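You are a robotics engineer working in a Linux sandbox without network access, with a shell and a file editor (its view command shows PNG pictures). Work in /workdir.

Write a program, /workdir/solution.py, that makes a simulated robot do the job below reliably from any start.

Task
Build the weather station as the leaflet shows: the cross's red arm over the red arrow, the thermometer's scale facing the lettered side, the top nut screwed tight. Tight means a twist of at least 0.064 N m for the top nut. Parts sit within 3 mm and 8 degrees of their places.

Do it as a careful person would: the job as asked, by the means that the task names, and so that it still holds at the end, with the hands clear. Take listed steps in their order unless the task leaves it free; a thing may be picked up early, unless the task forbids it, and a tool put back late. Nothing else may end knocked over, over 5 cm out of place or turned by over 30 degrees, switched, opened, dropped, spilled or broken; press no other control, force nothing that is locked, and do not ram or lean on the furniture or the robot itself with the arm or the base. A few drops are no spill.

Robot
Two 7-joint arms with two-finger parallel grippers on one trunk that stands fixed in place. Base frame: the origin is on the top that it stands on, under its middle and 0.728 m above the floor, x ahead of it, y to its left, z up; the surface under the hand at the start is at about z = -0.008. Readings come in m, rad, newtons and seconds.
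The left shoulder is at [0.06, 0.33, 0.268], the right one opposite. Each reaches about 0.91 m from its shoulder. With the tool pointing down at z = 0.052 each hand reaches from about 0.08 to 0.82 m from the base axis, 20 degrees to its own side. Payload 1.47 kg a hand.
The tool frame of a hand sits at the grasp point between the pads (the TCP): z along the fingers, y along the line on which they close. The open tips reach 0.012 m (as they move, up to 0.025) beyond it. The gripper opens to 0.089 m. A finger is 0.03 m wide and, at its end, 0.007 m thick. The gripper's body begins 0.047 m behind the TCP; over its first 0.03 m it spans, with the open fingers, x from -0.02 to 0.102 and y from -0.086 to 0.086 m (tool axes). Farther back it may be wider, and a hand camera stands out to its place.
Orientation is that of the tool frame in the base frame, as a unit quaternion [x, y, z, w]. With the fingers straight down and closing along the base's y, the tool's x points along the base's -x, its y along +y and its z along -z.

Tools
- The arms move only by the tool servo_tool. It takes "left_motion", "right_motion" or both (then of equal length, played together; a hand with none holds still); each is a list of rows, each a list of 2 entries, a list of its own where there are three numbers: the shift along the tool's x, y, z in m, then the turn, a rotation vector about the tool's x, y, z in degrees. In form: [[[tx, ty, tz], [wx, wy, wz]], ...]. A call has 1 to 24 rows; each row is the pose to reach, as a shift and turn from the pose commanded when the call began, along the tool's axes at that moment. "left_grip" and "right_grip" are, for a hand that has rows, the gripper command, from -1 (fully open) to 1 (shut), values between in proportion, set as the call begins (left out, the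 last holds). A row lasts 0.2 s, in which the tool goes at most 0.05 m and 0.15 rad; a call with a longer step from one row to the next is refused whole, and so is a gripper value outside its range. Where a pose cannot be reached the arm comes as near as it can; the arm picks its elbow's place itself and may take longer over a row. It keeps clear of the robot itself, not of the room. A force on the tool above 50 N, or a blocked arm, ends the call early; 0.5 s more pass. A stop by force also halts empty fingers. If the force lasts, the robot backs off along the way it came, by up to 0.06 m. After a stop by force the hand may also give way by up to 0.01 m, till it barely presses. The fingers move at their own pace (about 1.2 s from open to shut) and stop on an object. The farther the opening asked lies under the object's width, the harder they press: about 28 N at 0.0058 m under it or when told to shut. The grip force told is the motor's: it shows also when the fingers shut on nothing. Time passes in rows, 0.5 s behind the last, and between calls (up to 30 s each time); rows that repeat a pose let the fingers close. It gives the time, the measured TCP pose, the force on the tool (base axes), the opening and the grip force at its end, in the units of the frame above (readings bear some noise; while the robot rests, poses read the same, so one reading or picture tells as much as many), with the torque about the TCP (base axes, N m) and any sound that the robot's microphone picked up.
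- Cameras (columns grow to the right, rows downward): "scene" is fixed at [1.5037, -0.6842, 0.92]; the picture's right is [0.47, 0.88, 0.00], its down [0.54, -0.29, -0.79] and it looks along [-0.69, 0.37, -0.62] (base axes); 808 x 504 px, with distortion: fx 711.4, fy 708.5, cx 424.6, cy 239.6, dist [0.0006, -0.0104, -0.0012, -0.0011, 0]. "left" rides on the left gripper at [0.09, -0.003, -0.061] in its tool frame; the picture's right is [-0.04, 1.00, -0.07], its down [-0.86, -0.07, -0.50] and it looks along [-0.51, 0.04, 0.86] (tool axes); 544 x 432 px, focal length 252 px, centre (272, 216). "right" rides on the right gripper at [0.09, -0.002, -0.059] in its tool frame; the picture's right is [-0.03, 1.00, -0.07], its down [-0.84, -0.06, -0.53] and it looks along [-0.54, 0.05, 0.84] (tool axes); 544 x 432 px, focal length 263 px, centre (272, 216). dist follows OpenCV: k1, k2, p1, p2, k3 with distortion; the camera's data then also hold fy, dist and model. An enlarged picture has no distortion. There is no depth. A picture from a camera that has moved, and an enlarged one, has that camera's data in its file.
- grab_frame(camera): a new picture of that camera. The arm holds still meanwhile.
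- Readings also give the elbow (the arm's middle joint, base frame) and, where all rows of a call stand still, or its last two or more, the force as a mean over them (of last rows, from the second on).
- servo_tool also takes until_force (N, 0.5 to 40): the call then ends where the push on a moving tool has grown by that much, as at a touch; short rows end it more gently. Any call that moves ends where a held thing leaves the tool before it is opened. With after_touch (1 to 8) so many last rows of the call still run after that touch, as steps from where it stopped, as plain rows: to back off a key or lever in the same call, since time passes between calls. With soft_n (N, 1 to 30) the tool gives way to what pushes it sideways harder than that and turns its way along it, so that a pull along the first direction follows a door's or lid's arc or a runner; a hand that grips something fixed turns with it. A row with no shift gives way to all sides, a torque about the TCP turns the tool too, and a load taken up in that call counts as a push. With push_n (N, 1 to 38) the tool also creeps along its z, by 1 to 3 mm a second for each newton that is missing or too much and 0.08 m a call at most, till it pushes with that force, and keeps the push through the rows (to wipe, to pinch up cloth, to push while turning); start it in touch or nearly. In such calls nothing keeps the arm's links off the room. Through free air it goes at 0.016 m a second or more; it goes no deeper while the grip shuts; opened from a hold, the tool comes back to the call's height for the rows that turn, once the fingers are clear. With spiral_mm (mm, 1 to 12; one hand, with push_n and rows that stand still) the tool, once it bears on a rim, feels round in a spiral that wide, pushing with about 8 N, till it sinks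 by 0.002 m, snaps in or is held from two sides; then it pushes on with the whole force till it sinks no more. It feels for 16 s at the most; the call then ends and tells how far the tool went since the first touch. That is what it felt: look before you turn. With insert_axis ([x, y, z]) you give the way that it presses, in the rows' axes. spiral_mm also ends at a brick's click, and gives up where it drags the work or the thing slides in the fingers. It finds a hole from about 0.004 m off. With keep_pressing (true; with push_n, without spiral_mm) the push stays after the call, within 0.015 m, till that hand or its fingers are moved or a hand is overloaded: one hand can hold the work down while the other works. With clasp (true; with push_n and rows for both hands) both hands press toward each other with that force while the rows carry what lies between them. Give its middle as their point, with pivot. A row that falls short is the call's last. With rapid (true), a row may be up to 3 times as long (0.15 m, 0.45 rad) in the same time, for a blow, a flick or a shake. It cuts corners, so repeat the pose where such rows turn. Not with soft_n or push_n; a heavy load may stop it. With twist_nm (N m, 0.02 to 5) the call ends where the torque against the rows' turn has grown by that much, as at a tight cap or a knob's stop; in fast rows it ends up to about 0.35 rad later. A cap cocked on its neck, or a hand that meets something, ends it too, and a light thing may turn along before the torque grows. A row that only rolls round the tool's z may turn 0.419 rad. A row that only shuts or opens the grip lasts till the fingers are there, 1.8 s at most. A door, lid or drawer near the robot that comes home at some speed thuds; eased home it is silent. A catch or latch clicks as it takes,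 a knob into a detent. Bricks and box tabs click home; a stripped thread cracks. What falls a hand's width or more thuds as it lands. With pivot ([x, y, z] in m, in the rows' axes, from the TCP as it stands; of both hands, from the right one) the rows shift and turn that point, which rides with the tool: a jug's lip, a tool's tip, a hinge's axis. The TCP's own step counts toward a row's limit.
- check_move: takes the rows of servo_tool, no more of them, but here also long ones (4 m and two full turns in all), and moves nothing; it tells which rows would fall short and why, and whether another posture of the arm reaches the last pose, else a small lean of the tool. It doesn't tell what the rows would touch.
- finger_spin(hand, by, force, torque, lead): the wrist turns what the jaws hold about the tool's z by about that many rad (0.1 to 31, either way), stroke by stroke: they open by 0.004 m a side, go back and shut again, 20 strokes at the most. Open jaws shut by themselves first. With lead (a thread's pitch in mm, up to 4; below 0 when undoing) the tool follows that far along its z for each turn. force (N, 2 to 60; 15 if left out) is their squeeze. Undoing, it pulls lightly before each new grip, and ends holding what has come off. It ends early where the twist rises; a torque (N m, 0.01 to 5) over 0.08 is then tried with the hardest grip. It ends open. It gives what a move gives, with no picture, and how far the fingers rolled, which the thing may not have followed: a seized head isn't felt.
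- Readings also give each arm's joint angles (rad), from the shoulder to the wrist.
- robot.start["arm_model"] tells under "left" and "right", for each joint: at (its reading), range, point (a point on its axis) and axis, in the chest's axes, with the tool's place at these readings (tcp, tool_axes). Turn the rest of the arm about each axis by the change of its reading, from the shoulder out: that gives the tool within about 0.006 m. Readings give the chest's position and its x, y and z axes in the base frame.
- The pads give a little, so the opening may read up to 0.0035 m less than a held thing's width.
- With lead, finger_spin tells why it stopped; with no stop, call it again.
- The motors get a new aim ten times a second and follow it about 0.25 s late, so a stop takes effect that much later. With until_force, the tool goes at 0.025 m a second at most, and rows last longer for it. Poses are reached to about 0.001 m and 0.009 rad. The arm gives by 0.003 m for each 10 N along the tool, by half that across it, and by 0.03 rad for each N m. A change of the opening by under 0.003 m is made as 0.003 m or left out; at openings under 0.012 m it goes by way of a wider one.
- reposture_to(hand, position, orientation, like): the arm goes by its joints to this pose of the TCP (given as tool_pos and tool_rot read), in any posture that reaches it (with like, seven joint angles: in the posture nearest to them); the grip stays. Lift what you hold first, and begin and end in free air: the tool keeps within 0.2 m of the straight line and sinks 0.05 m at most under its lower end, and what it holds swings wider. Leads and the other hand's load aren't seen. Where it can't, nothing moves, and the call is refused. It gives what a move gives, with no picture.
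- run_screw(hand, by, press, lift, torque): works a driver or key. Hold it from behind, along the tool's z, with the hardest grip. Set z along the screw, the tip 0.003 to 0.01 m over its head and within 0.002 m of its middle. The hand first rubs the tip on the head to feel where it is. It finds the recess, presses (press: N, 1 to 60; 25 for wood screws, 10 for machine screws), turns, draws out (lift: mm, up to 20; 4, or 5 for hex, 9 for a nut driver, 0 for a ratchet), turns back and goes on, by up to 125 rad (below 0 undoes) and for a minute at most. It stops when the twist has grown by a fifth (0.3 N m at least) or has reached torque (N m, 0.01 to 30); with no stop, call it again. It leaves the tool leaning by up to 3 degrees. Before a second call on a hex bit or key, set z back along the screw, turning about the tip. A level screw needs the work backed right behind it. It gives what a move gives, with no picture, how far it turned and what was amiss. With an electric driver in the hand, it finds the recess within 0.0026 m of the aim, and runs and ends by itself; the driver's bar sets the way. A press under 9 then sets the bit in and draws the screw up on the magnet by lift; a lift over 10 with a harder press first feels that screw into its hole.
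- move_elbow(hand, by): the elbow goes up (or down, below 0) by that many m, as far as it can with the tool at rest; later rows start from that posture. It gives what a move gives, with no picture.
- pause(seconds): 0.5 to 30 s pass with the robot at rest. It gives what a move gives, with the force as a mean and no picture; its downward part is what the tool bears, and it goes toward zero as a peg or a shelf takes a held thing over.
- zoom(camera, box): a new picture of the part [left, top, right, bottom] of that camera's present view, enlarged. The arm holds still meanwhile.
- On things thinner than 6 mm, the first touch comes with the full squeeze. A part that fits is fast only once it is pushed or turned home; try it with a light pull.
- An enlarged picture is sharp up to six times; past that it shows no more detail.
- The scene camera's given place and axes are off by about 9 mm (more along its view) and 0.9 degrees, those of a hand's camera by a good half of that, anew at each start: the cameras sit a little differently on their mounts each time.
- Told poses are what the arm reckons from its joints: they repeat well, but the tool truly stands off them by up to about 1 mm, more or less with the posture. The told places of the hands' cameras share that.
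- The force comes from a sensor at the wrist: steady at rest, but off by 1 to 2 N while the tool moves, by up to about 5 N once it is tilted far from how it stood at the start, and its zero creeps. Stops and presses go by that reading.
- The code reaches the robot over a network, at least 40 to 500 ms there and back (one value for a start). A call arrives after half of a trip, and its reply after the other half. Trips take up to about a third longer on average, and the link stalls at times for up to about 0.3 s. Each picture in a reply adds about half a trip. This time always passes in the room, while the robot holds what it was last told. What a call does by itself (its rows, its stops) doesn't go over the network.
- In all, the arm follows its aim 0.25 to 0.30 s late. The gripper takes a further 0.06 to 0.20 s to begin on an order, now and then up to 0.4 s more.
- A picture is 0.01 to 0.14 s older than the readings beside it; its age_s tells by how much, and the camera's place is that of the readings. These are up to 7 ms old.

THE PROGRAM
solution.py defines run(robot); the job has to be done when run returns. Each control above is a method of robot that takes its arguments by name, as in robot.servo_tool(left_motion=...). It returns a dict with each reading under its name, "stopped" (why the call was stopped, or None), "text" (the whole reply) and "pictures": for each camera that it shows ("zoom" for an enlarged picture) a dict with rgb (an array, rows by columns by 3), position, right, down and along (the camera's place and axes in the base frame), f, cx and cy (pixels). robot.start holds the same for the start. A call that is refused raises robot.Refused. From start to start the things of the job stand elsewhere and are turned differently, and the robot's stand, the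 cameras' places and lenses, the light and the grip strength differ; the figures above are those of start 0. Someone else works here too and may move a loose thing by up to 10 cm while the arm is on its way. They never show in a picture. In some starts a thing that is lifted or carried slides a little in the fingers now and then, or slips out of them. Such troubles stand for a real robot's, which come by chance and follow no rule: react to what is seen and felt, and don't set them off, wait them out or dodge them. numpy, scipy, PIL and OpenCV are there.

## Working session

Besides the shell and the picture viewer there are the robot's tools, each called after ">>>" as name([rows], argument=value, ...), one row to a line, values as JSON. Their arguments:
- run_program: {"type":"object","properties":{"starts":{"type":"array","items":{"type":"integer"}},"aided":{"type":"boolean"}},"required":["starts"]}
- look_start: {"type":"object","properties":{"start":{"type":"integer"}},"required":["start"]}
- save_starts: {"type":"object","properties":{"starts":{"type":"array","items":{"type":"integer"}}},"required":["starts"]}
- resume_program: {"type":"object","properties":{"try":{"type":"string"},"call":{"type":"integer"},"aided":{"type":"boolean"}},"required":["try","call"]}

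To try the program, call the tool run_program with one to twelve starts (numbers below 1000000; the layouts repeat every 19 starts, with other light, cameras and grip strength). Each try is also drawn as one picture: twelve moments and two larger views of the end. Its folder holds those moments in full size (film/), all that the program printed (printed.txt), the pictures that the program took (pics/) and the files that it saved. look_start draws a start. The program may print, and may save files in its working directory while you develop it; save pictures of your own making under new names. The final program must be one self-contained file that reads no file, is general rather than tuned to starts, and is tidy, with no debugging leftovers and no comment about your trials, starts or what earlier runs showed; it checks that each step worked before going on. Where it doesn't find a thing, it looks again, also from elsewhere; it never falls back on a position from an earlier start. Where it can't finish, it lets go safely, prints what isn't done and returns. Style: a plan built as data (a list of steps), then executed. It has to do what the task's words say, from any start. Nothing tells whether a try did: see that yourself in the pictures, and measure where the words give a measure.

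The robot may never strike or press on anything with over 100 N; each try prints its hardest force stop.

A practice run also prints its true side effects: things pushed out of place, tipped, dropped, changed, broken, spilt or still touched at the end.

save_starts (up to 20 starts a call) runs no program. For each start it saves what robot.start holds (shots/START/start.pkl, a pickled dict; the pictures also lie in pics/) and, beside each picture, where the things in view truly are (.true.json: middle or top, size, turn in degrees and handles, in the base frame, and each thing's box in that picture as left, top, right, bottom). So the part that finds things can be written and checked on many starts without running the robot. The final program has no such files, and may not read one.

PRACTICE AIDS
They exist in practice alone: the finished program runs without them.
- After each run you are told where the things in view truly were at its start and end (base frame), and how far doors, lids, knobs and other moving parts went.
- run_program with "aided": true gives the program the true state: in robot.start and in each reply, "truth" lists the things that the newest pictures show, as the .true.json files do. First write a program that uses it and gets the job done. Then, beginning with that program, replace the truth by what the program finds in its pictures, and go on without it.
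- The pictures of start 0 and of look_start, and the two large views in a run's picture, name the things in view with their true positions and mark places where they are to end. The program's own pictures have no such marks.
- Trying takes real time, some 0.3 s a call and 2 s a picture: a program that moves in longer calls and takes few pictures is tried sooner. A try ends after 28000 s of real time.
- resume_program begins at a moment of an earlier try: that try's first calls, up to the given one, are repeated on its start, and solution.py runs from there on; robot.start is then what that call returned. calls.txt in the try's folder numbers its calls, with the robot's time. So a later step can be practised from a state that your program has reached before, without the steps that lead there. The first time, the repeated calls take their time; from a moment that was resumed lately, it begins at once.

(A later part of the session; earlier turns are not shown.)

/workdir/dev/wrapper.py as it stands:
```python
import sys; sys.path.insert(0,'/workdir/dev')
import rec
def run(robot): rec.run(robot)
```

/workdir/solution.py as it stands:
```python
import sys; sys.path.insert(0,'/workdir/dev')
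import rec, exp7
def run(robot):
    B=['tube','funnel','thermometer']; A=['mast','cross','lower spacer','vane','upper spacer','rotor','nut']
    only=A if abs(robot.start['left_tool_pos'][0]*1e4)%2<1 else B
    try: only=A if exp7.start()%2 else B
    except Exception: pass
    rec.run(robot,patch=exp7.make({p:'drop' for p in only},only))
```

```bash
cd /workdir && cat dev/rec.py && cat dev/lg.sh && awk '/SPOILT mast/{f=1} f' runs/024_start5/out.txt | cut -c1-170 | head -70
```

```text
"""dev wrapper: logs and records a run of ws.py"""
import sys,io,os,time,pickle,traceback,contextlib,importlib.util,shutil,copy
import numpy as np, cv2
from numpy.linalg import inv,norm
TN={'mast':'mast','cross':'direction cross','vane':'wind vane','rotor':'wind cup rotor','tube':'rain tube','funnel':'rain funnel','thermometer':'thermometer','nut':'top nut','lower spacer':'spacer','upper spacer':'spacer','leaflet':'leaflet','base':'weather station base'}
def load_ws(path):
    spec=importlib.util.spec_from_file_location('ws',path); m=importlib.util.module_from_spec(spec); sys.modules['ws']=m; spec.loader.exec_module(m); return m
def pack(r):
    r=dict(r); r['pictures']={k:{**p,'rgb':cv2.imencode('.png',p['rgb'],[cv2.IMWRITE_PNG_COMPRESSION,1])[1]} for k,p in r.get('pictures',{}).items()}; return r
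def unpack(r):
    r=dict(r); r['pictures']={k:{**p,'rgb':cv2.imdecode(p['rgb'],1)} for k,p in r.get('pictures',{}).items()}; return r
class Tap:
    def __init__(s,robot):
        s.robot=robot; s.start=robot.start; s.Refused=robot.Refused; s.n=0
        s.buf=[('start',{},pack(robot.start))]; s.k=0
    def flush(s):
        pickle.dump(s.buf,open(f'rec_{s.k:03d}.pkl','wb')); s.k+=1; s.buf=[]
    def __getattr__(s,name):
        def f(**kw):
            s.n+=1
            try: r=getattr(s.robot,name)(**kw)
            except s.Refused as e:
                s.buf.append((name,kw,str(e))); raise
            s.buf.append((name,kw,pack(r)))
            if len(s.buf)>=80: s.flush()
            return r
        return f
class End(BaseException): pass
def records(d):
    import glob
    return [x for f in sorted(glob.glob(d+'/rec_*.pkl')) for x in pickle.load(open(f,'rb'))]
class Replay:
    class Refused(Exception): pass
    def __init__(s,d,stop=None):
        s.R=records(d); s.start=unpack(s.R[0][2]); s.n=0; s.stop=stop or len(s.R)-1
    def __getattr__(s,name):
        def f(**kw):
            if s.n>=s.stop: raise End()
            s.n+=1; nm,k,r=s.R[s.n]
            if nm!=name: print('DIVERGED',s.n,nm,name); raise End()
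            if isinstance(r,str): raise s.Refused(r)
            return unpack(r)
        return f
def instrument(ws,robot,cases=None):
    S=dict(b=None,t0=time.process_time(),truth={})
    def P(*a):
        if S.get('offs'): print('      touches',*S.pop('offs'))
        print(f'[{robot.n:4d} t{S["b"].link.readings["time"]:.0f} c{time.process_time()-S["t0"]:.0f}]',*a,flush=True)
    def mm(v): return '('+' '.join(f'{x*1e3:.1f}' for x in v)+')'
    def dg(T): return '('+' '.join(f'{x:.1f}' for x in np.degrees(ws.rotvec_of(T)))+')'
    def err(thing,pose):
        c=ws.apply_one(pose,thing.shape.middle); T=[t for t in S['b'].link.readings.get('truth',[]) if t['name']==TN.get(thing.name)]
        if not T: return ''
        t=min(T,key=lambda t:norm(c-t['centre'])); tc=np.array(t['centre'])
        if thing.name=='rotor': tc=tc-.013*ws.turn(ws.Z,t['yaw'])[:3,0]; c=ws.apply_one(pose,(0,0,.014))
        return f'ERR{mm(c-tc)} yaw{ws.wrap(ws.heading(pose[:3,0])-t["yaw"],thing.kind.period or .01):.0f} tilt{ws.lean(pose):.0f}/{t["tilt"]}'
    def hook(cls,name,after,before=None):
        if not hasattr(cls,name): return
        o=getattr(cls,name)
        def f(self,*a,**k):
            if before: before(self,*a,**k)
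            r=o(self,*a,**k)
            if after: after(r,self,*a,**k)
            return r
        setattr(cls,name,f)
    def call(r,self,control,**k):
        if (r.get('stopped') and not(S.get('seat') is not None and any(a.load for a in S['b'].arms) and 'as much as was asked' in r['stopped'])) or control=='finger_spin' or 'sound' in r.get('text',''):
            h='left' if 'left_motion' in k or k.get('hand')=='left' else 'right'
            P('  ',control,{a:b for a,b in k.items() if a in('until_force','push_n')},(r['stopped'] or '').split(';')[0].split('): ')[-1].replace('the force on the tool changed by as much as was asked','touch')[:70],r.get(h+'_tool_pos'),r.get(h+'_ft_force'),[l[-70:] for l in r['text'].split('\n') if 'since the first' in l or 'rolled' in l or 'sound' in l or 'heard' in l])
    hook(ws.Link,'call',call)
    hook(ws.Builder,'__init__',lambda r,self,*a:S.update(b=self))
    hook(ws.Site,'search',lambda r,self,th,v,*a,**k:P('search',th.name,v.camera.name,[f'{s:.2f} {mm(ws.origin(p))} l{ws.lean(p):.0f}' for s,p in r[:3]]))
    hook(ws.Eyes,'calibrate',lambda r,self,v,*a:P('calib',v[0].camera.name,mm(ws.origin(v[0].camera.correction)),dg(v[0].camera.correction),v[0].camera.grey,mm(ws.origin(r)),err(self.site.things['base'],r)))
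    hook(ws.Eyes,'track',lambda r,self,th,g,v,*a,**k:P('track',th.name,f'{r[0]:.2f}',mm(ws.origin(r[1])-ws.origin(g)),dg(r[1]@inv(g)),err(th,r[1])))
    hook(ws.Eyes,'track_load',lambda r,self,arm,*a:P('load',arm.load.name,f'{r[0]:.2f}',mm(ws.origin(r[1])-ws.origin(arm.held)),dg(r[1]@inv(arm.held)),err(arm.load,arm.tool@r[1]),'w',arm.opening,self.link.readings[arm.side+'_gripper_force']))
    hook(ws.Eyes,'track_socket',lambda r,self,th,*a:P('socket',th.name,mm(ws.origin(r)-ws.origin(th.pose)),dg(r@inv(th.pose)),err(th,r)))
    hook(ws.Eyes,'track_seated',lambda r,self,th,seat,*a:P('seated',th.name,f'{r[0]:.2f}',mm(ws.origin(r[1])-ws.origin(seat)),dg(r[1]@inv(seat)),err(th,r[1])))
    hook(ws.Arm,'swivel_to',lambda r,a,s:S['q'][2]!=s and P('swivel',a.side,S['q'][[0,2]],a.joints[[0,2]],mm(ws.origin(a.tool)-S['p'])),lambda a,s:S.update(q=a.joints,p=ws.origin(a.tool)))
    hook(ws.Eyes,'read_scale',lambda r,self,th,v:P('scale',v.camera.name,r,err(th,th.pose)))
    hook(ws.Eyes,'identify',lambda r,self,th,p,v:P('identify',th.name,f'{r[0]:.2f}',mm(p),mm(ws.apply_one(r[1],th.shape.middle)-p),f'l{ws.lean(r[1]):.0f}',err(th,r[1])))
    hook(ws.Eyes,'track_base',lambda r,self,v:P('base',f'{r:.2f}',mm(ws.origin(self.site.base-S['base'])),dg(self.site.base@inv(S['base'])),err(self.site.things['base'],self.site.base)),lambda self,v:S.update(base=self.site.base))
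    hook(ws.Builder,'let_go',lambda r,self,a:P('letgo',r.name,f'l{ws.lean(r.pose):.0f} t{ws.tilt(a.tool):.0f}',err(r,r.pose)))
    hook(ws.Site,'plan_transfer',lambda r,self,th,*a,**k:th in self.things.values() and P('plan',th.name,r and (r.arm.side,th.kind.grips.index(r.grip),r.arm.to_polar(th.pose@r.grasp).round(2).tolist(),round(r.opening,3),f't{ws.tilt(r.grasp):.0f} c{r.cost:.0f}')))
    hook(ws.Builder,'aim',lambda r,self,arm,step:S.update(seat=r[0],way=step.way),lambda *a:S.update(seat=None))
    def sv(r,arm,poses,*a,**k):
        if arm.load and S.get('seat') is not None:
            o=inv(S['seat'])@arm.tool@arm.held; d=ws.origin(o); dt=ws.turn(ws.Z,-ws.heading((inv(S['seat'])@arm.tool)[:3,0]))[:3,:3]@d
            if d[2]-S['way']<.02 and norm(d[:2])<.01 and (r or S.get('all')): S.setdefault('offs',[]).append(mm([*dt[:2],d[2]-S['way']])+('' if r else 'f' if k else 't'))
    hook(ws.Arm,'servo',sv)
    def snap(self,step):
        P('=== step',step.part)
        if isinstance(robot,Tap):
            st=dict(things={n:dict(t.__dict__,kind=None) for n,t in self.things.items()},cams={c.name:(c.correction,c.grey) for c in [self.eyes.scene]+[a.camera for a in self.arms]},
              arms={a.side:(a.board,a.load and a.load.name,a.held,a.load and a.load.kind.grips.index(a.grip)) for a in self.arms},readings={k:v for k,v in self.link.readings.items() if k!='pictures'},start=pack(S['start']))
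            pickle.dump(st,open(f'state_{robot.n+S.get("n0",0):04d}.pkl','wb'))
    hook(ws.Builder,'carry_out',None,snap)
    S['P']=P; S['hook']=hook
    return S
def restore(ws,S,robot,path):
    st=pickle.load(open(path,'rb')); now=robot.start; robot.start=S['start']=unpack(st['start']); S['n0']=int(path[-8:-4])
    b=ws.Builder(robot); b.link.readings.update(st['readings'])
    for n,d in st['things'].items():
        if n not in b.things: b.site.note(b.things[n[:-7]],d['pose'])
    for n,d in st['things'].items(): b.things[n].__dict__.update({k:v for k,v in d.items() if k!='kind'})
    for c in [b.eyes.scene]+[a.camera for a in b.arms]: c.correction,c.grey=st['cams'][c.name]
    for a in b.arms: a.board,l,a.held,g=st['arms'][a.side]; a.load=l and b.things[l]; a.grip=l and a.load.kind.grips[g]
    b.survey=lambda:None
    ws.PLAN[:]=[s for s in ws.PLAN if not b.things[s.part].fitted]
    return b
def run(robot,state=None,patch=None):
    shutil.copy('/workdir/ws.py','ws_used.py'); ws=load_ws('ws_used.py'); tap=Tap(robot)
    with open('out.txt','w') as f, contextlib.redirect_stdout(f):
        S=instrument(ws,tap); S['start']=robot.start
        if patch: patch(ws,S)
        try:
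            if state: restore(ws,S,tap,state).build()
            else: ws.run(tap)
        except End: pass
        except Exception: traceback.print_exc(file=f)
        finally: tap.flush()
    L=open('out.txt').read().split('\n')
    print(sum('in its place.' in l for l in L),'placed;',sum('Trouble' in l for l in L),'troubles;',L[-2][:150])
#!/bin/bash
# lg.sh RUN [from-regex] [n]
sed -e "s/servo_tool //; s/ [a-z0-9 (]*hand): the force on the tool changed by as much as was asked/ touch/" /workdir/runs/$1/out.txt | awk -v p="${2:-.}" '$0~p{f=1} f' | head -${3:-200} | cut -c1-330
SPOILT mast
[  58 t141 c20] === step mast
[  61 t147 c20] swivel right [-0.187 -0.19 ] [ 0.461 -0.531] (-0.5 -0.2 0.2)
[  70 t147 c35] search mast scene ['0.60 (450.4 -207.3 17.4) l95', '0.43 (672.6 -317.1 8.4) l95', '0.43 (690.0 -222.8 8.4) l95']
[  77 t183 c38] identify mast 0.78 (441.8 -281.5 10.9) (-1.1 -0.4 1.9) l95 ERR(-0.2 1.1 2.8) yaw-0 tilt95/95
[  77 t183 c39] plan mast None
[  79 t189 c39] track mast 0.81 (1.3 -0.4 -2.8) (-0.7 0.5 -0.4) ERR(0.5 0.7 0.9) yaw-1 tilt95/95
[  79 t189 c39] plan mast None
[  79 t189 c41] plan mast ('right', 1, [3.22, 0.38, 0.03, -98.84, 4.26, -2.81], 0.026, 't90 c34')
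[  83 t203 c41] track mast 0.75 (-1.6 0.5 0.2) (0.3 0.1 0.6) ERR(-0.4 1.2 0.8) yaw-0 tilt95/95
[  85 t207 c41] track mast 0.75 (0.1 -0.8 1.1) (0.5 -1.2 -0.4) ERR(-0.6 0.5 1.1) yaw-1 tilt95/95
[  93 t256 c64]    servo_tool {'until_force': 3} touch [0.6079, -0.0856, 0.0292] [-0.3, 0.2, 0.4] []
[  94 t257 c64] letgo mast l95 t5 ERR(-0.7 1.2 0.8) yaw-41 tilt95/95
[ 104 t284 c68] identify mast 0.75 (621.3 -108.8 10.8) (-0.2 -1.1 0.7) l96 ERR(-0.9 0.1 1.5) yaw-41 tilt96/95
[ 107 t298 c68] swivel right [-0.024 -0.278] [ 0.476 -0.529] (-0.1 -0.3 0.7)
[ 116 t298 c84] search mast scene ['0.58 (659.4 -183.5 17.4) l95', '0.43 (672.5 -317.5 8.5) l95', '0.43 (598.4 104.4 0.4) l0']
[ 123 t332 c87] identify mast 0.30 (702.4 -149.3 1.9) (14.1 -23.6 43.7) l95 ERR(94.5 -62.9 35.6) yaw13 tilt95/95
[ 131 t355 c90] identify mast 0.37 (683.3 -243.6 1.9) (16.2 24.8 12.0) l106 ERR(77.5 -108.8 3.9) yaw8 tilt106/95
[ 131 t355 c91] plan mast None
[ 131 t355 c93] plan mast ('right', 1, [24.57, 0.6, 0.03, 95.38, 4.22, -6.4], 0.026, 't100 c39')
[ 134 t365 c93] track mast 0.79 (1.5 0.0 -2.4) (0.2 2.4 0.3) ERR(-0.1 -0.0 0.8) yaw-41 tilt95/95
[ 136 t369 c93] track mast 0.81 (-0.0 -0.2 0.3) (-0.5 0.7 -0.1) ERR(-0.1 -0.3 0.9) yaw-41 tilt95/95
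[ 143 t415 c121]    servo_tool {'until_force': 3} touch [0.616, -0.001, 0.0303] [0.2, 0.1, 0.6] []
[ 144 t416 c121] letgo mast l95 t5 ERR(-1.4 -0.6 0.9) yaw44 tilt95/95
[ 153 t440 c124] identify mast 0.74 (632.6 -29.6 10.9) (1.3 -0.9 -0.3) l94 ERR(-0.1 -1.5 0.6) yaw44 tilt94/95
[ 156 t453 c124] swivel right [ 0.227 -0.412] [ 0.482 -0.529] (0.2 -0.1 0.5)
[ 165 t453 c140] search mast scene ['0.63 (671.4 -99.4 17.5) l95', '0.43 (598.4 104.4 0.4) l0', '0.43 (672.6 -316.5 8.5) l95']
[ 166 t474 c140] swivel left [ 0.454 -0.525] [ 0.012 -0.305] (0.1 -0.6 -0.1)
[ 174 t497 c143] identify mast 0.26 (598.7 104.5 74.4) (17.3 46.1 95.7) l28 ERR(-18.0 179.6 160.0) yaw-11 tilt28/95
[ 183 t522 c143] swivel left [ 0.934 -0.944] [ 0.295 -0.007] (-0.3 -0.5 0.4)
[ 185 t524 c146] identify mast 0.25 (733.6 47.5 0.9) (-0.6 46.7 -21.2) l12 ERR(99.0 123.2 -30.3) yaw4 tilt12/95
[ 185 t524 c147] plan mast None
[ 185 t524 c149] plan mast ('right', 1, [29.87, 0.65, 0.03, 90.46, -4.23, -0.83], 0.026, 't90 c35')
[ 188 t538 c149] swivel left [ 0.291 -0.45 ] [ 0.464 -0.529] (0.1 0.0 -0.1)
[ 192 t546 c149] track mast 0.80 (-0.5 1.3 1.0) (-2.2 2.6 -0.4) ERR(-0.4 -0.2 0.8) yaw44 tilt95/95
[ 194 t550 c149] track mast 0.80 (-0.2 0.1 0.5) (-0.5 0.2 -0.1) ERR(-0.5 -0.1 0.9) yaw43 tilt95/95
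[ 203 t609 c187]    servo_tool {'until_force': 3} touch [0.631, 0.026, 0.0298] [-0.2, 0.2, 0.7] []
[ 204 t610 c187] letgo mast l95 t5 ERR(0.4 2.0 1.2) yaw-30 tilt95/95
[ 209 t617 c187] swivel right [ 1.159 -1.065] [ 0.562 -0.021] (0.1 -0.2 0.5)
[ 212 t626 c187] swivel right [ 0.03  -0.307] [ 0.48  -0.529] (0.0 -0.1 -0.1)
[ 213 t628 c187] swivel left [ 0.463 -0.527] [ 0.019 -0.307] (0.3 -0.1 -0.2)
[ 219 t642 c191] identify mast 0.83 (645.1 49.5 10.1) (0.2 -2.1 -0.1) l95 ERR(1.2 0.4 0.1) yaw-31 tilt95/95
[ 219 t642 c191] plan mast None
[ 219 t642 c193] plan mast ('right', 1, [31.82, 0.68, 0.03, -151.33, 7.21, -1.83], 0.026, 't90 c38')
[ 221 t654 c193] swivel left [ 0.539 -0.56 ] [ 0.501 -0.548] (0.2 0.1 -0.1)
[ 225 t662 c193] track mast 0.70 (0.1 2.2 0.2) (0.1 -0.3 -0.1) ERR(0.5 2.3 1.0) yaw-31 tilt95/95
Trouble: the mast has to be taken another way
[ 226 t666 c193] === step mast
[ 226 t666 c194] plan mast None
[ 229 t674 c194] swivel right [ 0.475 -0.532] [ 0.475 -0.532] (0.2 0.1 0.0)
[ 232 t681 c194] track mast 0.74 (0.5 -1.3 -1.1) (-0.9 -0.2 0.3) ERR(2.0 1.2 -0.3) yaw-30 tilt95/95
[ 232 t681 c194] plan mast None
[ 232 t681 c196] plan mast ('right', 1, [31.86, 0.68, 0.03, -151.16, 6.34, -1.8], 0.026, 't90 c41')
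[ 235 t692 c196] swivel left [ 0.506 -0.548] [ 0.478 -0.538] (-0.1 -0.1 0.1)
[ 239 t700 c197] track mast 0.71 (-0.6 1.5 0.4) (0.0 -0.2 -0.3) ERR(0.3 2.5 1.0) yaw-31 tilt95/95
[ 241 t704 c197] track mast 0.78 (-1.1 -1.8 0.6) (0.4 -0.0 -0.0) ERR(-0.8 0.7 1.1) yaw-31 tilt95/95
[ 248 t755 c239]    servo_tool {'until_force': 3} touch [0.654, -0.0353, 0.0301] [0.0, 0.4, 1.0] []
[ 249 t757 c239] letgo mast l95 t5 ERR(-2.0 0.2 2.1) yaw43 tilt95/100
[ 257 t775 c242] identify mast 0.75 (633.0 -29.8 11.1) (0.7 0.3 -1.6) l100 ERR(-1.3 0.5 0.5) yaw41 tilt100/100
[ 261 t790 c242] swivel right [-0.332 -0.096] [ 0.463 -0.529] (0.0 -0.1 -0.3)
[ 270 t790 c258] search mast scene ['0.69 (564.0 -8.9 17.4) l95', '0.44 (672.5 -316.9 8.5) l95', '0.43 (434.2 501.7 8.5) l95']
[ 276 t822 c261] identify mast 0.34 (720.3 -71.5 1.9) (-24.3 16.6 -11.2) l108 ERR(61.0 -24.9 -18.3) yaw-31 tilt108/100
[ 278 t832 c261] swivel right [ 0.04  -0.321] [ 0.459 -0.531] (0.1 -0.4 -0.1)
[ 279 t834 c261] swivel left [ 0.476 -0.536] [ 0.017 -0.309] (0.1 0.0 -0.2)
[ 287 t858 c265] identify mast 0.21 (598.5 104.5 74.4) (-13.0 41.5 62.9) l28 ERR(-49.5 176.0 128.3) yaw-42 tilt28/100
[ 287 t858 c265] plan mast None
[ 287 t858 c266] plan mast ('right', 1, [26.01, 0.66, 0.03, -43.0, 13.9, 0.65], 0.018, 't90 c38')
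[ 289 t868 c266] swivel left [ 0.796 -0.625] [ 0.475 -0.529] (0.5 -0.4 -0.3)
[ 293 t876 c266] track mast 0.74 (-0.9 0.2 -0.3) (-0.1 0.9 0.2) ERR(-2.3 1.0 -0.8) yaw41 tilt101/100
Trouble: the mast has to be taken another way
```

```bash
cd /workdir && cat dev/build.sh && bash dev/build.sh && cp solution.py dev/wrapper_drop.py && cp dev/wrapper.py solution.py && awk '/SPOILT vane/{f=1} f' runs/024_start3/out.txt | grep -v swivel | cut -c1-150 | head -60; nproc; df -h /workdir | tail -1
```

```text
#!/bin/bash
cd /workdir && cat src/[0-9]*.py > ws.py
SPOILT vane
[ 673 t1982 c427] === step vane
[ 685 t1992 c443] search vane scene ['0.77 (463.6 164.6 19.0) l90', '0.63 (476.3 162.2 33.0) l180', '0.60 (459.0 558.4 10.0) l90']
[ 695 t2037 c456] identify vane 0.90 (464.8 152.2 17.8) (4.1 12.9 5.6) l88 ERR(-0.1 1.1 0.4) yaw-0 tilt88/89
[ 695 t2037 c456] plan vane None
[ 697 t2053 c456] track vane 0.89 (-0.2 0.0 0.3) (-2.2 0.1 0.9) ERR(-0.5 1.1 0.1) yaw-0 tilt90/89
[ 698 t2053 c456] track thermometer 0.83 (1.3 -0.9 -0.1) (-0.6 -0.3 1.0) ERR(0.3 -0.3 -1.4) yaw1 tilt1/0
[ 699 t2053 c457] track tube 0.89 (-0.2 -0.1 -0.7) (0.4 -0.5 0.0) ERR(0.1 0.9 -0.6) yaw-0 tilt0/0
[ 700 t2053 c457] track thermometer holder 0.96 (0.8 0.1 0.1) (0.4 -0.2 0.1) 
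[ 700 t2053 c457] plan vane None
[ 700 t2053 c458] plan vane None
Trouble: no arm can bring the vane to its place
[ 701 t2058 c458] === step vane
[ 701 t2058 c458] plan vane None
[ 703 t2060 c458] track vane 0.90 (0.1 -0.0 0.0) (-0.0 -0.0 0.0) ERR(-0.3 1.1 0.1) yaw-0 tilt90/89
[ 704 t2060 c458] track thermometer 0.82 (0.0 0.7 0.0) (0.5 0.2 -0.0) ERR(0.5 0.0 -1.3) yaw1 tilt0/0
[ 705 t2060 c458] track tube 0.88 (0.3 0.0 0.1) (0.0 -0.0 0.0) ERR(0.4 1.0 -0.5) yaw-0 tilt0/0
[ 706 t2060 c458] track thermometer holder 0.96 (0.2 0.1 0.0) (0.0 -0.0 -0.0) 
[ 706 t2060 c458] plan vane None
[ 706 t2060 c459] plan vane None
Trouble: no arm can bring the vane to its place
[ 707 t2066 c459] === step vane
[ 707 t2066 c459] plan vane None
[ 709 t2068 c460] track vane 0.90 (0.4 -0.5 -1.5) (-0.1 -1.3 0.3) ERR(-0.0 0.5 -1.4) yaw0 tilt90/89
[ 710 t2068 c460] track thermometer 0.82 (-0.2 0.4 -0.0) (0.3 0.1 -0.0) ERR(0.4 0.2 -1.4) yaw1 tilt0/0
[ 711 t2068 c460] track tube 0.89 (-0.0 -0.1 -0.0) (-0.0 0.0 0.0) ERR(0.3 0.9 -0.5) yaw-0 tilt0/0
[ 712 t2068 c460] track thermometer holder 0.95 (-0.0 -0.1 0.0) (-0.0 -0.0 -0.0) 
[ 712 t2068 c460] plan vane None
[ 712 t2068 c461] plan vane None
Trouble: no arm can bring the vane to its place
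[ 713 t2073 c461] === step vane
[ 713 t2073 c461] plan vane None
[ 715 t2075 c461] track vane 0.90 (0.1 -0.1 0.1) (-0.0 -0.0 0.0) ERR(0.0 0.5 -1.3) yaw0 tilt90/89
[ 716 t2075 c461] track thermometer 0.82 (-0.2 0.4 -0.0) (0.3 0.1 0.0) ERR(0.2 0.4 -1.4) yaw1 tilt0/0
[ 717 t2075 c461] track tube 0.89 (-0.0 -0.1 0.0) (0.0 -0.0 0.0) ERR(0.3 0.8 -0.5) yaw-0 tilt0/0
[ 718 t2075 c462] track thermometer holder 0.95 (0.0 -0.0 0.0) (0.0 -0.0 -0.0) 
[ 718 t2075 c462] plan vane None
[ 718 t2075 c462] plan vane None
Trouble: no arm can bring the vane to its place
[ 719 t2081 c462] === step vane
[ 719 t2081 c463] plan vane None
[ 721 t2083 c463] track vane 0.90 (-0.1 0.0 -0.1) (0.0 0.0 -0.1) ERR(-0.1 0.5 -1.3) yaw0 tilt90/89
[ 722 t2083 c463] track thermometer 0.83 (-0.0 -0.1 0.0) (-0.1 -0.0 0.1) ERR(0.2 0.4 -1.4) yaw1 tilt0/0
[ 723 t2083 c463] track tube 0.89 (-0.1 -0.0 -0.0) (-0.0 0.0 -0.0) ERR(0.2 0.8 -0.6) yaw-0 tilt0/0
[ 724 t2083 c463] track thermometer holder 0.96 (-0.1 0.0 -0.0) (-0.0 0.0 -0.0) 
[ 724 t2083 c463] plan vane None
[ 724 t2083 c464] plan vane None
Trouble: no arm can bring the vane to its place
[ 725 t2088 c464] === step vane
[ 725 t2088 c464] plan vane None
[ 727 t2090 c464] track vane 0.90 (-0.2 -0.2 0.0) (-0.0 0.0 0.0) ERR(-0.3 0.3 -1.3) yaw0 tilt90/89
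[ 728 t2090 c464] track thermometer 0.67 (-0.2 -0.2 0.0) (-0.0 0.0 0.1) ERR(-0.0 0.2 -1.3) yaw1 tilt0/0
[ 729 t2090 c465] track tube 0.90 (-0.2 -0.2 0.0) (0.0 -0.0 -0.0) ERR(0.1 0.6 -0.5) yaw-0 tilt0/0
[ 730 t2090 c465] track thermometer holder 0.96 (-0.2 -0.2 0.0) (-0.0 -0.0 0.0) 
[ 730 t2090 c465] plan vane None
[ 730 t2090 c466] plan vane None
Trouble: no arm can bring the vane to its place
[ 731 t2096 c466] === step vane
[ 731 t2096 c466] plan vane None
[ 733 t2097 c466] track vane 0.91 (0.1 0.3 0.0) (-0.0 -0.0 0.0) ERR(-0.2 0.6 -1.3) yaw0 tilt90/89
2
/dev/vda        252G  7.1G   75G   9% /
```

>>> run_program(starts=[209,213,218,200,208,201], aided=true)

```text
start 209: the program ran to its end; ended at 2946 s after 1344 calls; force stops 0; side effects: none; picture: runs/025_start209/film.png
truly, at the start (base frame, m): mast middle [0.3, -0.055, 0.08], turned -178.0 degrees; direction cross middle [0.16, -0.079, 0.009], turned -135.0 degrees; spacer middle [0.447, -0.205, 0.009], turned 130.0 degrees; wind vane middle [0.27, -0.307, 0.014], turned 173.0 degrees; spacer middle [0.697, -0.17, 0.009], turned -159.0 degrees; wind cup rotor middle [0.897, -0.17, 0.015], turned -44.0 degrees; rain tube middle [0.599, 0.026, 0.038], turned 50.0 degrees; rain funnel middle [0.769, -0.042, 0.016], turned 95.0 degrees; thermometer middle [0.689, 0.009, 0.05], turned -169.0 degrees; top nut middle [0.751, 0.063, 0.009], turned -95.0 degrees; leaflet middle [0.48, 0.171, 0.125], turned 9.0 degrees; weather station base middle [0.512, -0.111, 0.015], turned 9.0 degrees; grey work board middle [0.515, -0.131, 0.006], turned 9.0 degrees
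truly, at the end (base frame, m): mast middle [0.512, -0.111, 0.086], turned -175.0 degrees; direction cross middle [0.512, -0.112, 0.079], turned 5.0 degrees; spacer middle [0.511, -0.111, 0.127], turned 90.0 degrees; wind vane middle [0.512, -0.111, 0.116], turned 162.0 degrees; spacer middle [0.512, -0.111, 0.095], turned -160.0 degrees; wind cup rotor middle [0.498, -0.108, 0.149], turned 168.0 degrees; rain tube middle [0.409, -0.128, 0.048], turned -74.0 degrees; rain funnel middle [0.409, -0.128, 0.091], turned 60.0 degrees; thermometer middle [0.616, -0.095, 0.056], turned 9.0 degrees; top nut middle [0.512, -0.111, 0.16], turned -114.0 degrees; toy crane crank middle [0.443, 0.617, 0.17], turned to -0.0 degrees (shut 0.0, open 720.0); toy crane jib middle [0.457, 0.579, 0.137], turned to 0.0 degrees (shut 0.0, open 90.0)
truly, parts that move: toy crane crank turns from 0 (shut) to 720 (open) degrees: -0 at the start, -0 to -0 on the way, -0 at the end; toy crane jib turns from 0 (shut) to 90 (open) degrees: 0 at the start, 0 to 0 on the way, 0 at the end; toy crane skip slides from 0 (shut) to 150 (open) mm: -0 at the start, -0 to -0 on the way, -0 at the end
10 placed; 14 troubles; The weather station is built.

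start 213: the program ran to its end; ended at 1097 s after 457 calls; force stops 0; side effects: none; picture: runs/025_start213/film.png
truly, at the start (base frame, m): mast middle [0.536, -0.214, 0.082], turned -38.0 degrees; direction cross middle [0.631, -0.317, 0.011], turned 100.0 degrees; spacer middle [0.541, 0.098, 0.011], turned 59.0 degrees; wind vane middle [0.765, -0.207, 0.016], turned -125.0 degrees; spacer middle [0.267, -0.05, 0.011], turned 165.0 degrees; wind cup rotor middle [0.281, 0.193, 0.017], turned 147.0 degrees; rain tube middle [0.074, 0.238, 0.032], turned -46.0 degrees; rain funnel middle [0.391, 0.147, 0.019], turned -80.0 degrees; thermometer middle [0.226, 0.03, 0.052], turned -38.0 degrees; top nut middle [0.16, 0.174, 0.011], turned 106.0 degrees; leaflet middle [0.246, -0.281, 0.127], turned 134.0 degrees; weather station base middle [0.435, -0.02, 0.017], turned 142.0 degrees; grey work board middle [0.447, -0.004, 0.009], turned 142.0 degrees
truly, at the end (base frame, m): mast middle [0.435, -0.02, 0.088], turned -41.0 degrees; direction cross middle [0.435, -0.02, 0.081], turned 139.0 degrees; spacer middle [0.435, -0.019, 0.097], turned 25.0 degrees; wind vane middle [0.435, -0.02, 0.118], turned -86.0 degrees; spacer middle [0.435, -0.02, 0.129], turned 153.0 degrees; wind cup rotor middle [0.427, -0.008, 0.151], turned 123.0 degrees; rain tube middle [0.517, -0.084, 0.051], turned -23.0 degrees; rain funnel middle [0.517, -0.084, 0.094], turned -88.0 degrees; thermometer middle [0.352, 0.045, 0.058], turned 141.0 degrees; top nut middle [0.435, -0.02, 0.162], turned 64.0 degrees; leaflet middle [0.246, -0.281, 0.127], turned 134.0 degrees
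10 placed; 2 troubles; The weather station is built.

start 218: the program ran to its end; ended at 942 s after 354 calls; force stops 0; side effects: none; picture: runs/025_start218/film.png
truly, at the start (base frame, m): mast middle [0.416, -0.548, 0.079], turned 7.0 degrees; direction cross middle [0.448, -0.675, 0.007], turned -149.0 degrees; spacer middle [0.618, -0.438, 0.007], turned -24.0 degrees; wind vane middle [0.651, -0.74, 0.012], turned -143.0 degrees; spacer middle [0.551, 0.095, -0.002], turned -109.0 degrees; wind cup rotor middle [0.667, 0.01, 0.013], turned -10.0 degrees; rain tube middle [0.6, -0.201, 0.037], turned -56.0 degrees; rain funnel middle [0.571, -0.065, 0.015], turned -12.0 degrees; thermometer middle [0.42, -0.153, 0.048], turned -91.0 degrees; top nut middle [0.303, -0.079, -0.002], turned 12.0 degrees; leaflet middle [0.25, -0.326, 0.123], turned 89.0 degrees; weather station base middle [0.508, -0.349, 0.013], turned 89.0 degrees; grey work board middle [0.528, -0.349, 0.005], turned 89.0 degrees; orange t-shirt middle [0.301, 0.245, 0.001], its own corners (two of the hem, then the upper outer ends) [[0.274, 0.355, 0.004], [0.349, 0.353, -0.002], [0.367, 0.274, 0.0], [0.238, 0.274, 0.001]], the middle of its top edge [0.297, 0.356, 0.0], 28% lying open
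truly, at the end (base frame, m): mast middle [0.508, -0.349, 0.085], turned -4.0 degrees; direction cross middle [0.508, -0.349, 0.077], turned 85.0 degrees; spacer middle [0.508, -0.349, 0.093], turned -14.0 degrees; wind vane middle [0.508, -0.35, 0.114], turned -90.0 degrees; spacer middle [0.508, -0.349, 0.125], turned -162.0 degrees; wind cup rotor middle [0.517, -0.36, 0.147], turned -51.0 degrees; rain tube middle [0.507, -0.455, 0.047], turned -104.0 degrees; rain funnel middle [0.507, -0.455, 0.09], turned -73.0 degrees; thermometer middle [0.509, -0.244, 0.054], turned 90.0 degrees; top nut middle [0.508, -0.349, 0.159], turned -156.0 degrees; leaflet middle [0.251, -0.326, 0.123], turned 89.0 degrees
10 placed; 1 troubles; The weather station is built.

start 200: the program ran to its end; ended at 855 s after 329 calls; force stops 0; side effects: none; picture: runs/025_start200/film.png
truly, at the start (base frame, m): mast middle [0.52, -0.53, 0.079], turned 105.0 degrees; direction cross middle [0.6, -0.686, 0.008], turned 12.0 degrees; spacer middle [0.721, -0.247, 0.008], turned 0.0 degrees; wind vane middle [0.766, -0.589, 0.013], turned 123.0 degrees; spacer middle [0.689, -0.056, 0.008], turned 52.0 degrees; wind cup rotor middle [0.591, 0.102, 0.014], turned 104.0 degrees; rain tube middle [0.41, 0.002, 0.037], turned -71.0 degrees; rain funnel middle [0.449, 0.122, 0.006], turned 47.0 degrees; thermometer middle [0.452, -0.14, 0.049], turned -80.0 degrees; top nut middle [0.418, -0.166, 0.008], turned 128.0 degrees; leaflet middle [0.291, -0.387, 0.124], turned 108.0 degrees; weather station base middle [0.574, -0.317, 0.014], turned 100.0 degrees; orange t-shirt middle [0.263, 0.229, 0.002], its own corners (two of the hem, then the upper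 outer ends) [[0.217, 0.332, 0.004], [0.291, 0.344, -0.001], [0.323, 0.27, 0.0], [0.195, 0.247, 0.002]], the middle of its top edge [0.239, 0.338, 0.0], 28% lying open; grey work board middle [0.594, -0.314, 0.005], turned 100.0 degrees
truly, at the end (base frame, m): mast middle [0.574, -0.317, 0.085], turned 98.0 degrees; direction cross middle [0.574, -0.317, 0.078], turned 99.0 degrees; spacer middle [0.575, -0.317, 0.094], turned -9.0 degrees; wind vane middle [0.574, -0.316, 0.115], turned 112.0 degrees; spacer middle [0.575, -0.317, 0.126], turned 29.0 degrees; wind cup rotor middle [0.579, -0.304, 0.148], turned 70.0 degrees; rain tube middle [0.592, -0.42, 0.047], turned -121.0 degrees; rain funnel middle [0.593, -0.42, 0.09], turned -19.0 degrees; thermometer middle [0.556, -0.214, 0.055], turned 100.0 degrees; top nut middle [0.574, -0.317, 0.159], turned -83.0 degrees; leaflet middle [0.291, -0.387, 0.124], turned 108.0 degrees
10 placed; 0 troubles; The weather station is built.

start 208: the program ran to its end; ended at 992 s after 352 calls; force stops 0; side effects: none; picture: runs/025_start208/film.png
truly, at the start (base frame, m): mast middle [0.426, -0.236, 0.08], turned -172.0 degrees; direction cross middle [0.427, -0.381, 0.009], turned -87.0 degrees; spacer middle [0.687, -0.008, 0.009], turned -69.0 degrees; wind vane middle [0.64, -0.311, 0.014], turned 151.0 degrees; spacer middle [0.471, 0.177, 0.009], turned -161.0 degrees; wind cup rotor middle [0.612, 0.257, 0.015], turned -169.0 degrees; rain tube middle [0.472, 0.318, 0.038], turned -3.0 degrees; rain funnel middle [0.351, 0.332, 0.013], turned -126.0 degrees; thermometer middle [0.426, 0.159, 0.05], turned -90.0 degrees; top nut middle [0.451, 0.417, 0.0], turned 88.0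 degrees; weather station base middle [0.516, -0.036, 0.015], turned 90.0 degrees; grey work board middle [0.536, -0.036, 0.006], turned 90.0 degrees; leaflet middle [0.221, 0.026, 0.125], turned 94.0 degrees
truly, at the end (base frame, m): mast middle [0.516, -0.036, 0.086], turned 179.0 degrees; direction cross middle [0.516, -0.036, 0.079], turned 89.0 degrees; spacer middle [0.517, -0.036, 0.127], turned -70.0 degrees; wind vane middle [0.516, -0.036, 0.116], turned 179.0 degrees; spacer middle [0.516, -0.036, 0.095], turned -176.0 degrees; wind cup rotor middle [0.504, -0.031, 0.149], turned 162.0 degrees; rain tube middle [0.516, -0.141, 0.048], turned -91.0 degrees; rain funnel middle [0.516, -0.141, 0.091], turned 19.0 degrees; thermometer middle [0.516, 0.069, 0.056], turned 90.0 degrees; top nut middle [0.516, -0.036, 0.16], turned 28.0 degrees; orange t-shirt middle [0.304, 0.555, 0.003], its own corners (two of the hem, then the upper outer ends) [[0.276, 0.665, 0.005], [0.352, 0.664, 0.0], [0.37, 0.585, 0.001], [0.241, 0.585, 0.003]], the middle of its top edge [0.3, 0.667, 0.001], 28% lying open
10 placed; 4 troubles; The weather station is built.

start 201: the program ran to its end; ended at 954 s after 384 calls; force stops 0; side effects: none; picture: runs/025_start201/film.png
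truly, at the start (base frame, m): mast middle [0.289, -0.059, 0.079], turned -125.0 degrees; direction cross middle [0.221, -0.188, 0.008], turned 102.0 degrees; spacer middle [0.467, -0.22, 0.008], turned -46.0 degrees; wind vane middle [0.377, -0.286, 0.013], turned -106.0 degrees; spacer middle [0.538, 0.356, -0.001], turned -62.0 degrees; wind cup rotor middle [0.646, 0.017, 0.013], turned 145.0 degrees; rain tube middle [0.776, 0.237, 0.037], turned -73.0 degrees; rain funnel middle [0.652, 0.487, 0.006], turned -57.0 degrees; thermometer middle [0.554, 0.234, 0.049], turned -132.0 degrees; top nut middle [0.5, 0.212, 0.008], turned 18.0 degrees; leaflet middle [0.248, 0.239, 0.123], turned 65.0 degrees; weather station base middle [0.49, 0.029, 0.014], turned 48.0 degrees; grey work board middle [0.504, 0.015, 0.005], turned 48.0 degrees
truly, at the end (base frame, m): mast middle [0.49, 0.029, 0.085], turned -134.0 degrees; direction cross middle [0.489, 0.029, 0.078], turned 46.0 degrees; spacer middle [0.49, 0.028, 0.093], turned -36.0 degrees; wind vane middle [0.49, 0.028, 0.114], turned -78.0 degrees; spacer middle [0.49, 0.029, 0.125], turned -100.0 degrees; wind cup rotor middle [0.48, 0.039, 0.147], turned 135.0 degrees; rain tube middle [0.42, -0.049, 0.047], turned -99.0 degrees; rain funnel middle [0.42, -0.049, 0.09], turned -127.0 degrees; thermometer middle [0.56, 0.107, 0.055], turned 48.0 degrees; top nut middle [0.49, 0.029, 0.159], turned 2.0 degrees; toy crane jib middle [0.017, 0.535, 0.135], turned to 0.0 degrees (shut 0.0, open 90.0); leaflet middle [0.248, 0.239, 0.123], turned 65.0 degrees
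truly, parts that move: toy crane jib turns from 0 (shut) to 90 (open) degrees: 0 at the start, 0 to 0 on the way, 0 at the end
10 placed; 0 troubles; The weather station is built.
```

```bash
cd /workdir && ls runs/025_start209 | grep -v -e rec_ -e state_ ; cat dev/tr.sh; bash dev/tr.sh '025_*' 1 130
```

```text
__pycache__
calls.txt
film
film.png
out.txt
pics
printed.txt
solution.py
ws_used.py
#!/bin/bash
# tr.sh 'RUNGLOB' [n]: troubles with context
for d in /workdir/runs/$1; do echo "## $(basename $d)"; grep -v "swivel" $d/out.txt | grep -B${2:-2} --no-group-separator -E "Trouble|Traceback" | grep -v "=== step" | sed -e "s/servo_tool //; s/ t[0-9]* c[0-9]*\]/]/" | cut -c1-${3:-170}; done
## 025_start200
## 025_start201
## 025_start208
[ 275] track funnel 0.97 (0.3 0.1 -0.2) (0.2 0.0 -0.2) ERR(1.2 0.6 -0.8) yaw-0 tilt58/58
Trouble: there is no clear way for the right arm
Trouble: there is no clear way for the right arm
Trouble: there is no clear way for the right arm
[ 287] letgo funnel l0 t40 ERR(-0.9 -0.5 -0.4) yaw0 tilt0/0
Trouble: the funnel has to be taken anew
## 025_start209
[  67]    {} the held thing left the tool [0.5142, -0.1309, 0.224] [0.1, -0.1, -0.1] []
Trouble: the left arm did not get through: stopped in row 6 (left hand): the held thing left the tool; the commanded pose is now t
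[ 191]    {} the held thing left the tool [0.5121, -0.1118, 0.2222] [0.3, 0.1, -0.3] []
Trouble: the left arm did not get through: stopped in row 5 (left hand): the held thing left the tool; the commanded pose is now t
[ 375]    {} the held thing left the tool [0.2209, -0.1599, 0.0729] [0.7, 0.4, -0.8] []
Trouble: the left arm did not get through: stopped in row 6 (left hand): the held thing left the tool; the commanded pose is now t
[ 473] socket mast (0.1 -0.2 0.2) (0.1 0.5 1.4) ERR(0.3 -0.9 -0.5) yaw2 tilt0/0
Trouble: the upper spacer did not go home
[ 524] socket mast (-0.2 0.1 0.9) (0.0 0.4 -0.1) ERR(-0.1 -0.5 0.2) yaw1 tilt0/0
Trouble: the upper spacer did not go home
[ 617] socket mast (0.7 -0.4 0.2) (-0.0 0.3 0.6) ERR(0.7 -1.0 -0.4) yaw2 tilt0/0
Trouble: the upper spacer did not go home
[ 750] letgo upper spacer l0 t0 ERR(2.4 -5.3 -5.1) yaw0 tilt0/0
Trouble: the upper spacer has to be taken anew
[ 834] socket mast (0.0 0.0 -0.2) (0.0 0.2 0.1) ERR(-0.8 -0.8 -0.3) yaw2 tilt0/0
Trouble: the rotor did not go home
[ 944] seated rotor 0.05 (7.7 18.7 0.1) (0.9 -0.3 -11.6) ERR(68.8 135.3 133.9) yaw31 tilt1/0
Trouble: the rotor does not seem to sit in its place
[1068]    {} the held thing left the tool [0.5978, 0.0259, 0.1157] [-0.2, 0.3, -2.0] []
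Trouble: the left arm did not get through: stopped in row 8 (left hand): the held thing left the tool; the commanded pose is now t
[1105] load tube 0.85 (0.1 -0.4 10.6) (0.0 0.5 -0.0) ERR(-0.1 -0.8 1.2) yaw0 tilt1/1 w 0.0388 16.7
Trouble: the tube has moved in the fingers
[1167] track thermometer 0.68 (-0.8 -0.2 -0.0) (0.4 1.1 2.1) ERR(0.7 1.0 -0.6) yaw0 tilt1/0
Trouble: the thermometer has to be taken another way
[1182] track thermometer 0.43 (2.8 -6.6 9.7) (-1.2 -1.4 -0.2) ERR(0.7 -3.4 9.6) yaw0 tilt1/0
Trouble: the thermometer was not where it had been
[1250] track thermometer 0.45 (0.2 -2.0 0.5) (3.2 1.0 -0.3) ERR(1.0 -5.0 0.2) yaw-0 tilt3/0
Trouble: the thermometer was not where it had been
## 025_start213
[  31] identify tube 0.77 (67.3 233.5 33.7) (6.3 3.6 0.2) l0 ERR(-0.4 -0.8 2.0) yaw-0 tilt0/0
Trouble: there is no clear way for the left arm
[ 265] socket mast (0.1 -0.1 -0.1) (-0.3 0.5 0.0) ERR(-0.2 0.1 -0.1) yaw-2 tilt0/0
Trouble: the rotor did not go home
## 025_start218
[ 128] track vane 0.93 (-0.4 0.6 -0.7) (1.9 1.4 -0.5) ERR(0.4 1.0 0.5) yaw-1 tilt0/0
Trouble: the vane has to be taken another way
```

```bash
cd /workdir && bash dev/lg.sh 025_start209 'step upper spacer' 48 | grep -v swivel | cut -c1-420
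```

```text
[ 452 t1128 c242] === step upper spacer
[ 452 t1128 c243] plan upper spacer ('right', 0, [18.01, 0.41, 0.03, 131.32, -0.03, 0.03], 0.036, 't0 c2')
[ 461 t1148 c243] track upper spacer 0.95 (0.1 -0.8 0.1) (0.1 -0.0 -0.0) ERR(0.1 0.1 -0.3) yaw0 tilt0/0
[ 463 t1152 c243] track upper spacer 0.94 (-0.1 -0.0 0.4) (-0.1 0.0 -0.0) ERR(-0.0 0.1 0.1) yaw0 tilt0/0
[ 469 t1162 c243] base 0.97 (0.0 0.0 0.0) (-0.0 0.0 0.0) ERR(-0.1 -0.1 -0.6) yaw0 tilt0/0
[ 471 t1162 c244] load upper spacer 0.92 (-3.1 -0.7 0.0) (0.0 -0.1 -0.0) ERR(2.5 -1.8 -1.8) yaw0 tilt1/1 w 0.0168 27.8
[ 473 t1165 c244] socket mast (0.1 -0.2 0.2) (0.1 0.5 1.4) ERR(0.3 -0.9 -0.5) yaw2 tilt0/0
Trouble: the upper spacer did not go home
      touches (0.3 -0.7 -1.8) (-0.2 0.7 -1.7) (-1.9 -0.4 -10.8) (-0.8 -0.4 -10.7) (0.9 0.6 -10.9) (-1.5 -0.2 -10.7) (1.3 -0.0 -10.6) (-0.2 0.0 -10.9) (-0.6 -1.4 -10.8) (-0.2 -0.5 -10.9) (-0.9 0.2 -10.8) (0.7 0.6 -10.8) (-1.0 -0.6 -10.7) (0.7 -0.4 -10.7)
[ 518 t1232 c244] === step upper spacer
[ 520 t1233 c244] base 0.97 (0.0 0.0 0.0) (-0.0 0.0 0.0) ERR(-0.1 -0.1 -0.6) yaw0 tilt0/0
[ 522 t1233 c244] load upper spacer 0.93 (0.0 -0.1 -0.0) (0.0 -0.2 -0.0) ERR(2.6 -2.5 -2.8) yaw0 tilt1/1 w 0.0168 27.7
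[ 524 t1236 c244] socket mast (-0.2 0.1 0.9) (0.0 0.4 -0.1) ERR(-0.1 -0.5 0.2) yaw1 tilt0/0
Trouble: the upper spacer did not go home
      touches (-0.1 -0.1 -2.5) (-0.0 0.2 -2.4) (1.1 -0.3 -2.5) (-0.3 -1.5 -2.4) (0.2 1.3 -2.4) (-1.2 0.5 -2.5) (-1.8 -1.1 -2.5) (1.5 0.8 -2.3) (1.7 -1.5 -2.5) (-1.4 1.7 -2.5) (-0.2 -1.1 -2.5) (-2.4 0.1 -11.5) (0.8 1.7 -11.4) (3.0 0.7 -11.0) (2.0 -0.3 -11.4) (0.2 1.9 -11.2) (1.0 3.1 -11.3) (0.8 -2.7 -11.2) (1.3 2.1 -11.3) (-0.2 2
[ 611 t1360 c245] === step upper spacer
[ 613 t1361 c245] base 0.97 (0.0 0.0 0.0) (-0.0 0.0 0.0) ERR(-0.1 -0.1 -0.6) yaw0 tilt0/0
[ 615 t1361 c246] load upper spacer 0.91 (-2.3 0.1 0.0) (-0.0 -0.3 -0.0) ERR(4.5 -3.8 -3.7) yaw0 tilt1/1 w 0.0164 28.0
[ 617 t1364 c246] socket mast (0.7 -0.4 0.2) (-0.0 0.3 0.6) ERR(0.7 -1.0 -0.4) yaw2 tilt0/0
Trouble: the upper spacer did not go home
      touches (-0.4 -0.4 -3.4) (0.7 0.8 -3.6) (0.7 -0.5 -3.6) (-0.9 0.7 -3.6) (-0.1 -1.4 -3.7) (-1.7 -0.9 -3.6) (2.1 -0.1 -3.6) (-0.7 2.0 -5.7) (0.5 0.9 -5.7) (0.0 1.4 -5.6) (0.2 2.5 -5.6) (-0.1 0.1 -6.1) (2.0 -1.6 -5.6) (-1.2 0.5 -5.6) (1.0 1.7 -5.7) (-2.0 1.0 -5.8) (0.8 -2.0 -5.7) (-0.6 1.0 -5.8) (1.0 -0.3 -5.5) (0.5 2.1 -5.9)
[ 746 t1543 c246] === step upper spacer
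[ 750 t1556 c247] letgo upper spacer l0 t0 ERR(2.4 -5.3 -5.1) yaw0 tilt0/0
Trouble: the upper spacer has to be taken anew
[ 752 t1561 c247] === step upper spacer
[ 760 t1583 c253] identify upper spacer 0.95 (592.4 -229.3 3.9) (-1.6 5.4 5.3) l1 ERR(0.8 0.1 0.2) yaw-0 tilt1/0
[ 760 t1583 c253] plan upper spacer ('right', 0, [11.26, 0.54, 0.03, 105.53, 0.91, -0.23], 0.036, 't0 c2')
[ 763 t1593 c253] track upper spacer 0.95 (-0.3 -0.7 -0.5) (-0.9 -0.0 -0.0) ERR(0.5 -0.5 -0.3) yaw-0 tilt0/0
[ 765 t1596 c253] track upper spacer 0.96 (-0.2 0.1 0.4) (-0.0 0.0 -0.0) ERR(0.3 -0.4 0.1) yaw-0 tilt0/0
[ 771 t1607 c254] base 0.97 (0.0 0.0 0.0) (0.0 0.0 0.0) ERR(-0.1 -0.1 -0.6) yaw0 tilt0/0
[ 773 t1607 c254] load upper spacer 0.94 (-1.9 -0.7 0.0) (-0.0 -0.1 -0.0) ERR(0.3 -1.9 -0.8) yaw0 tilt0/1 w 0.0168 17.8
[ 775 t1610 c254] socket mast (0.4 0.0 0.1) (0.1 0.3 0.5) ERR(0.4 -0.7 -0.5) yaw2 tilt0/0
      touches (-0.1 -0.3 -9.2) (0.1 -0.0 -9.3) (-0.4 0.6 -9.7) (0.7 -0.2 -9.4) (-0.5 -0.7 -42.5)
[ 793 t1643 c254] letgo upper spacer l0 t0 ERR(1.1 -0.7 -1.0) yaw-0 tilt0/0
[ 795 t1646 c254] seated upper spacer 0.91 (0.4 0.7 0.0) (0.1 -0.5 0.0) ERR(0.5 -0.1 -0.5) yaw0 tilt1/0
The upper spacer is in its place.
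[ 795 t1646 c254] === step rotor
[ 795 t1646 c255] plan rotor None
[ 797 t1649 c255] track rotor 0.97 (-0.6 1.2 -0.0) (-0.0 -0.1 -0.0) ERR(-0.2 0.8 -0.4) yaw0 tilt0/0
[ 797 t1649 c255] plan rotor None
[ 797 t1649 c256] plan rotor ('right', 2, [11.62, 0.79, 0.03, 4.49, 1.55, -19.97], 0.032, 't20 c21')
[ 800 t1657 c256] track rotor 0.98 (-0.8 0.2 0.2) (-0.0 0.0 -0.0) ERR(-1.0 1.0 -0.2) yaw0 tilt0/0
[ 802 t1660 c257] track rotor 0.98 (-0.0 -0.1 0.3) (-0.1 -0.0 -0.1) ERR(-1.0 1.0 0.0) yaw0 tilt0/0
[ 811 t1684 c257] letgo rotor l0 t20 ERR(1.1 -1.4 -0.1) yaw-0 tilt0/0
[ 812 t1686 c257] plan rotor ('left', 0, [-70.35, 0.65, 0.03, -109.72, 0.18, -0.2], 0.042, 't0 c5')
```

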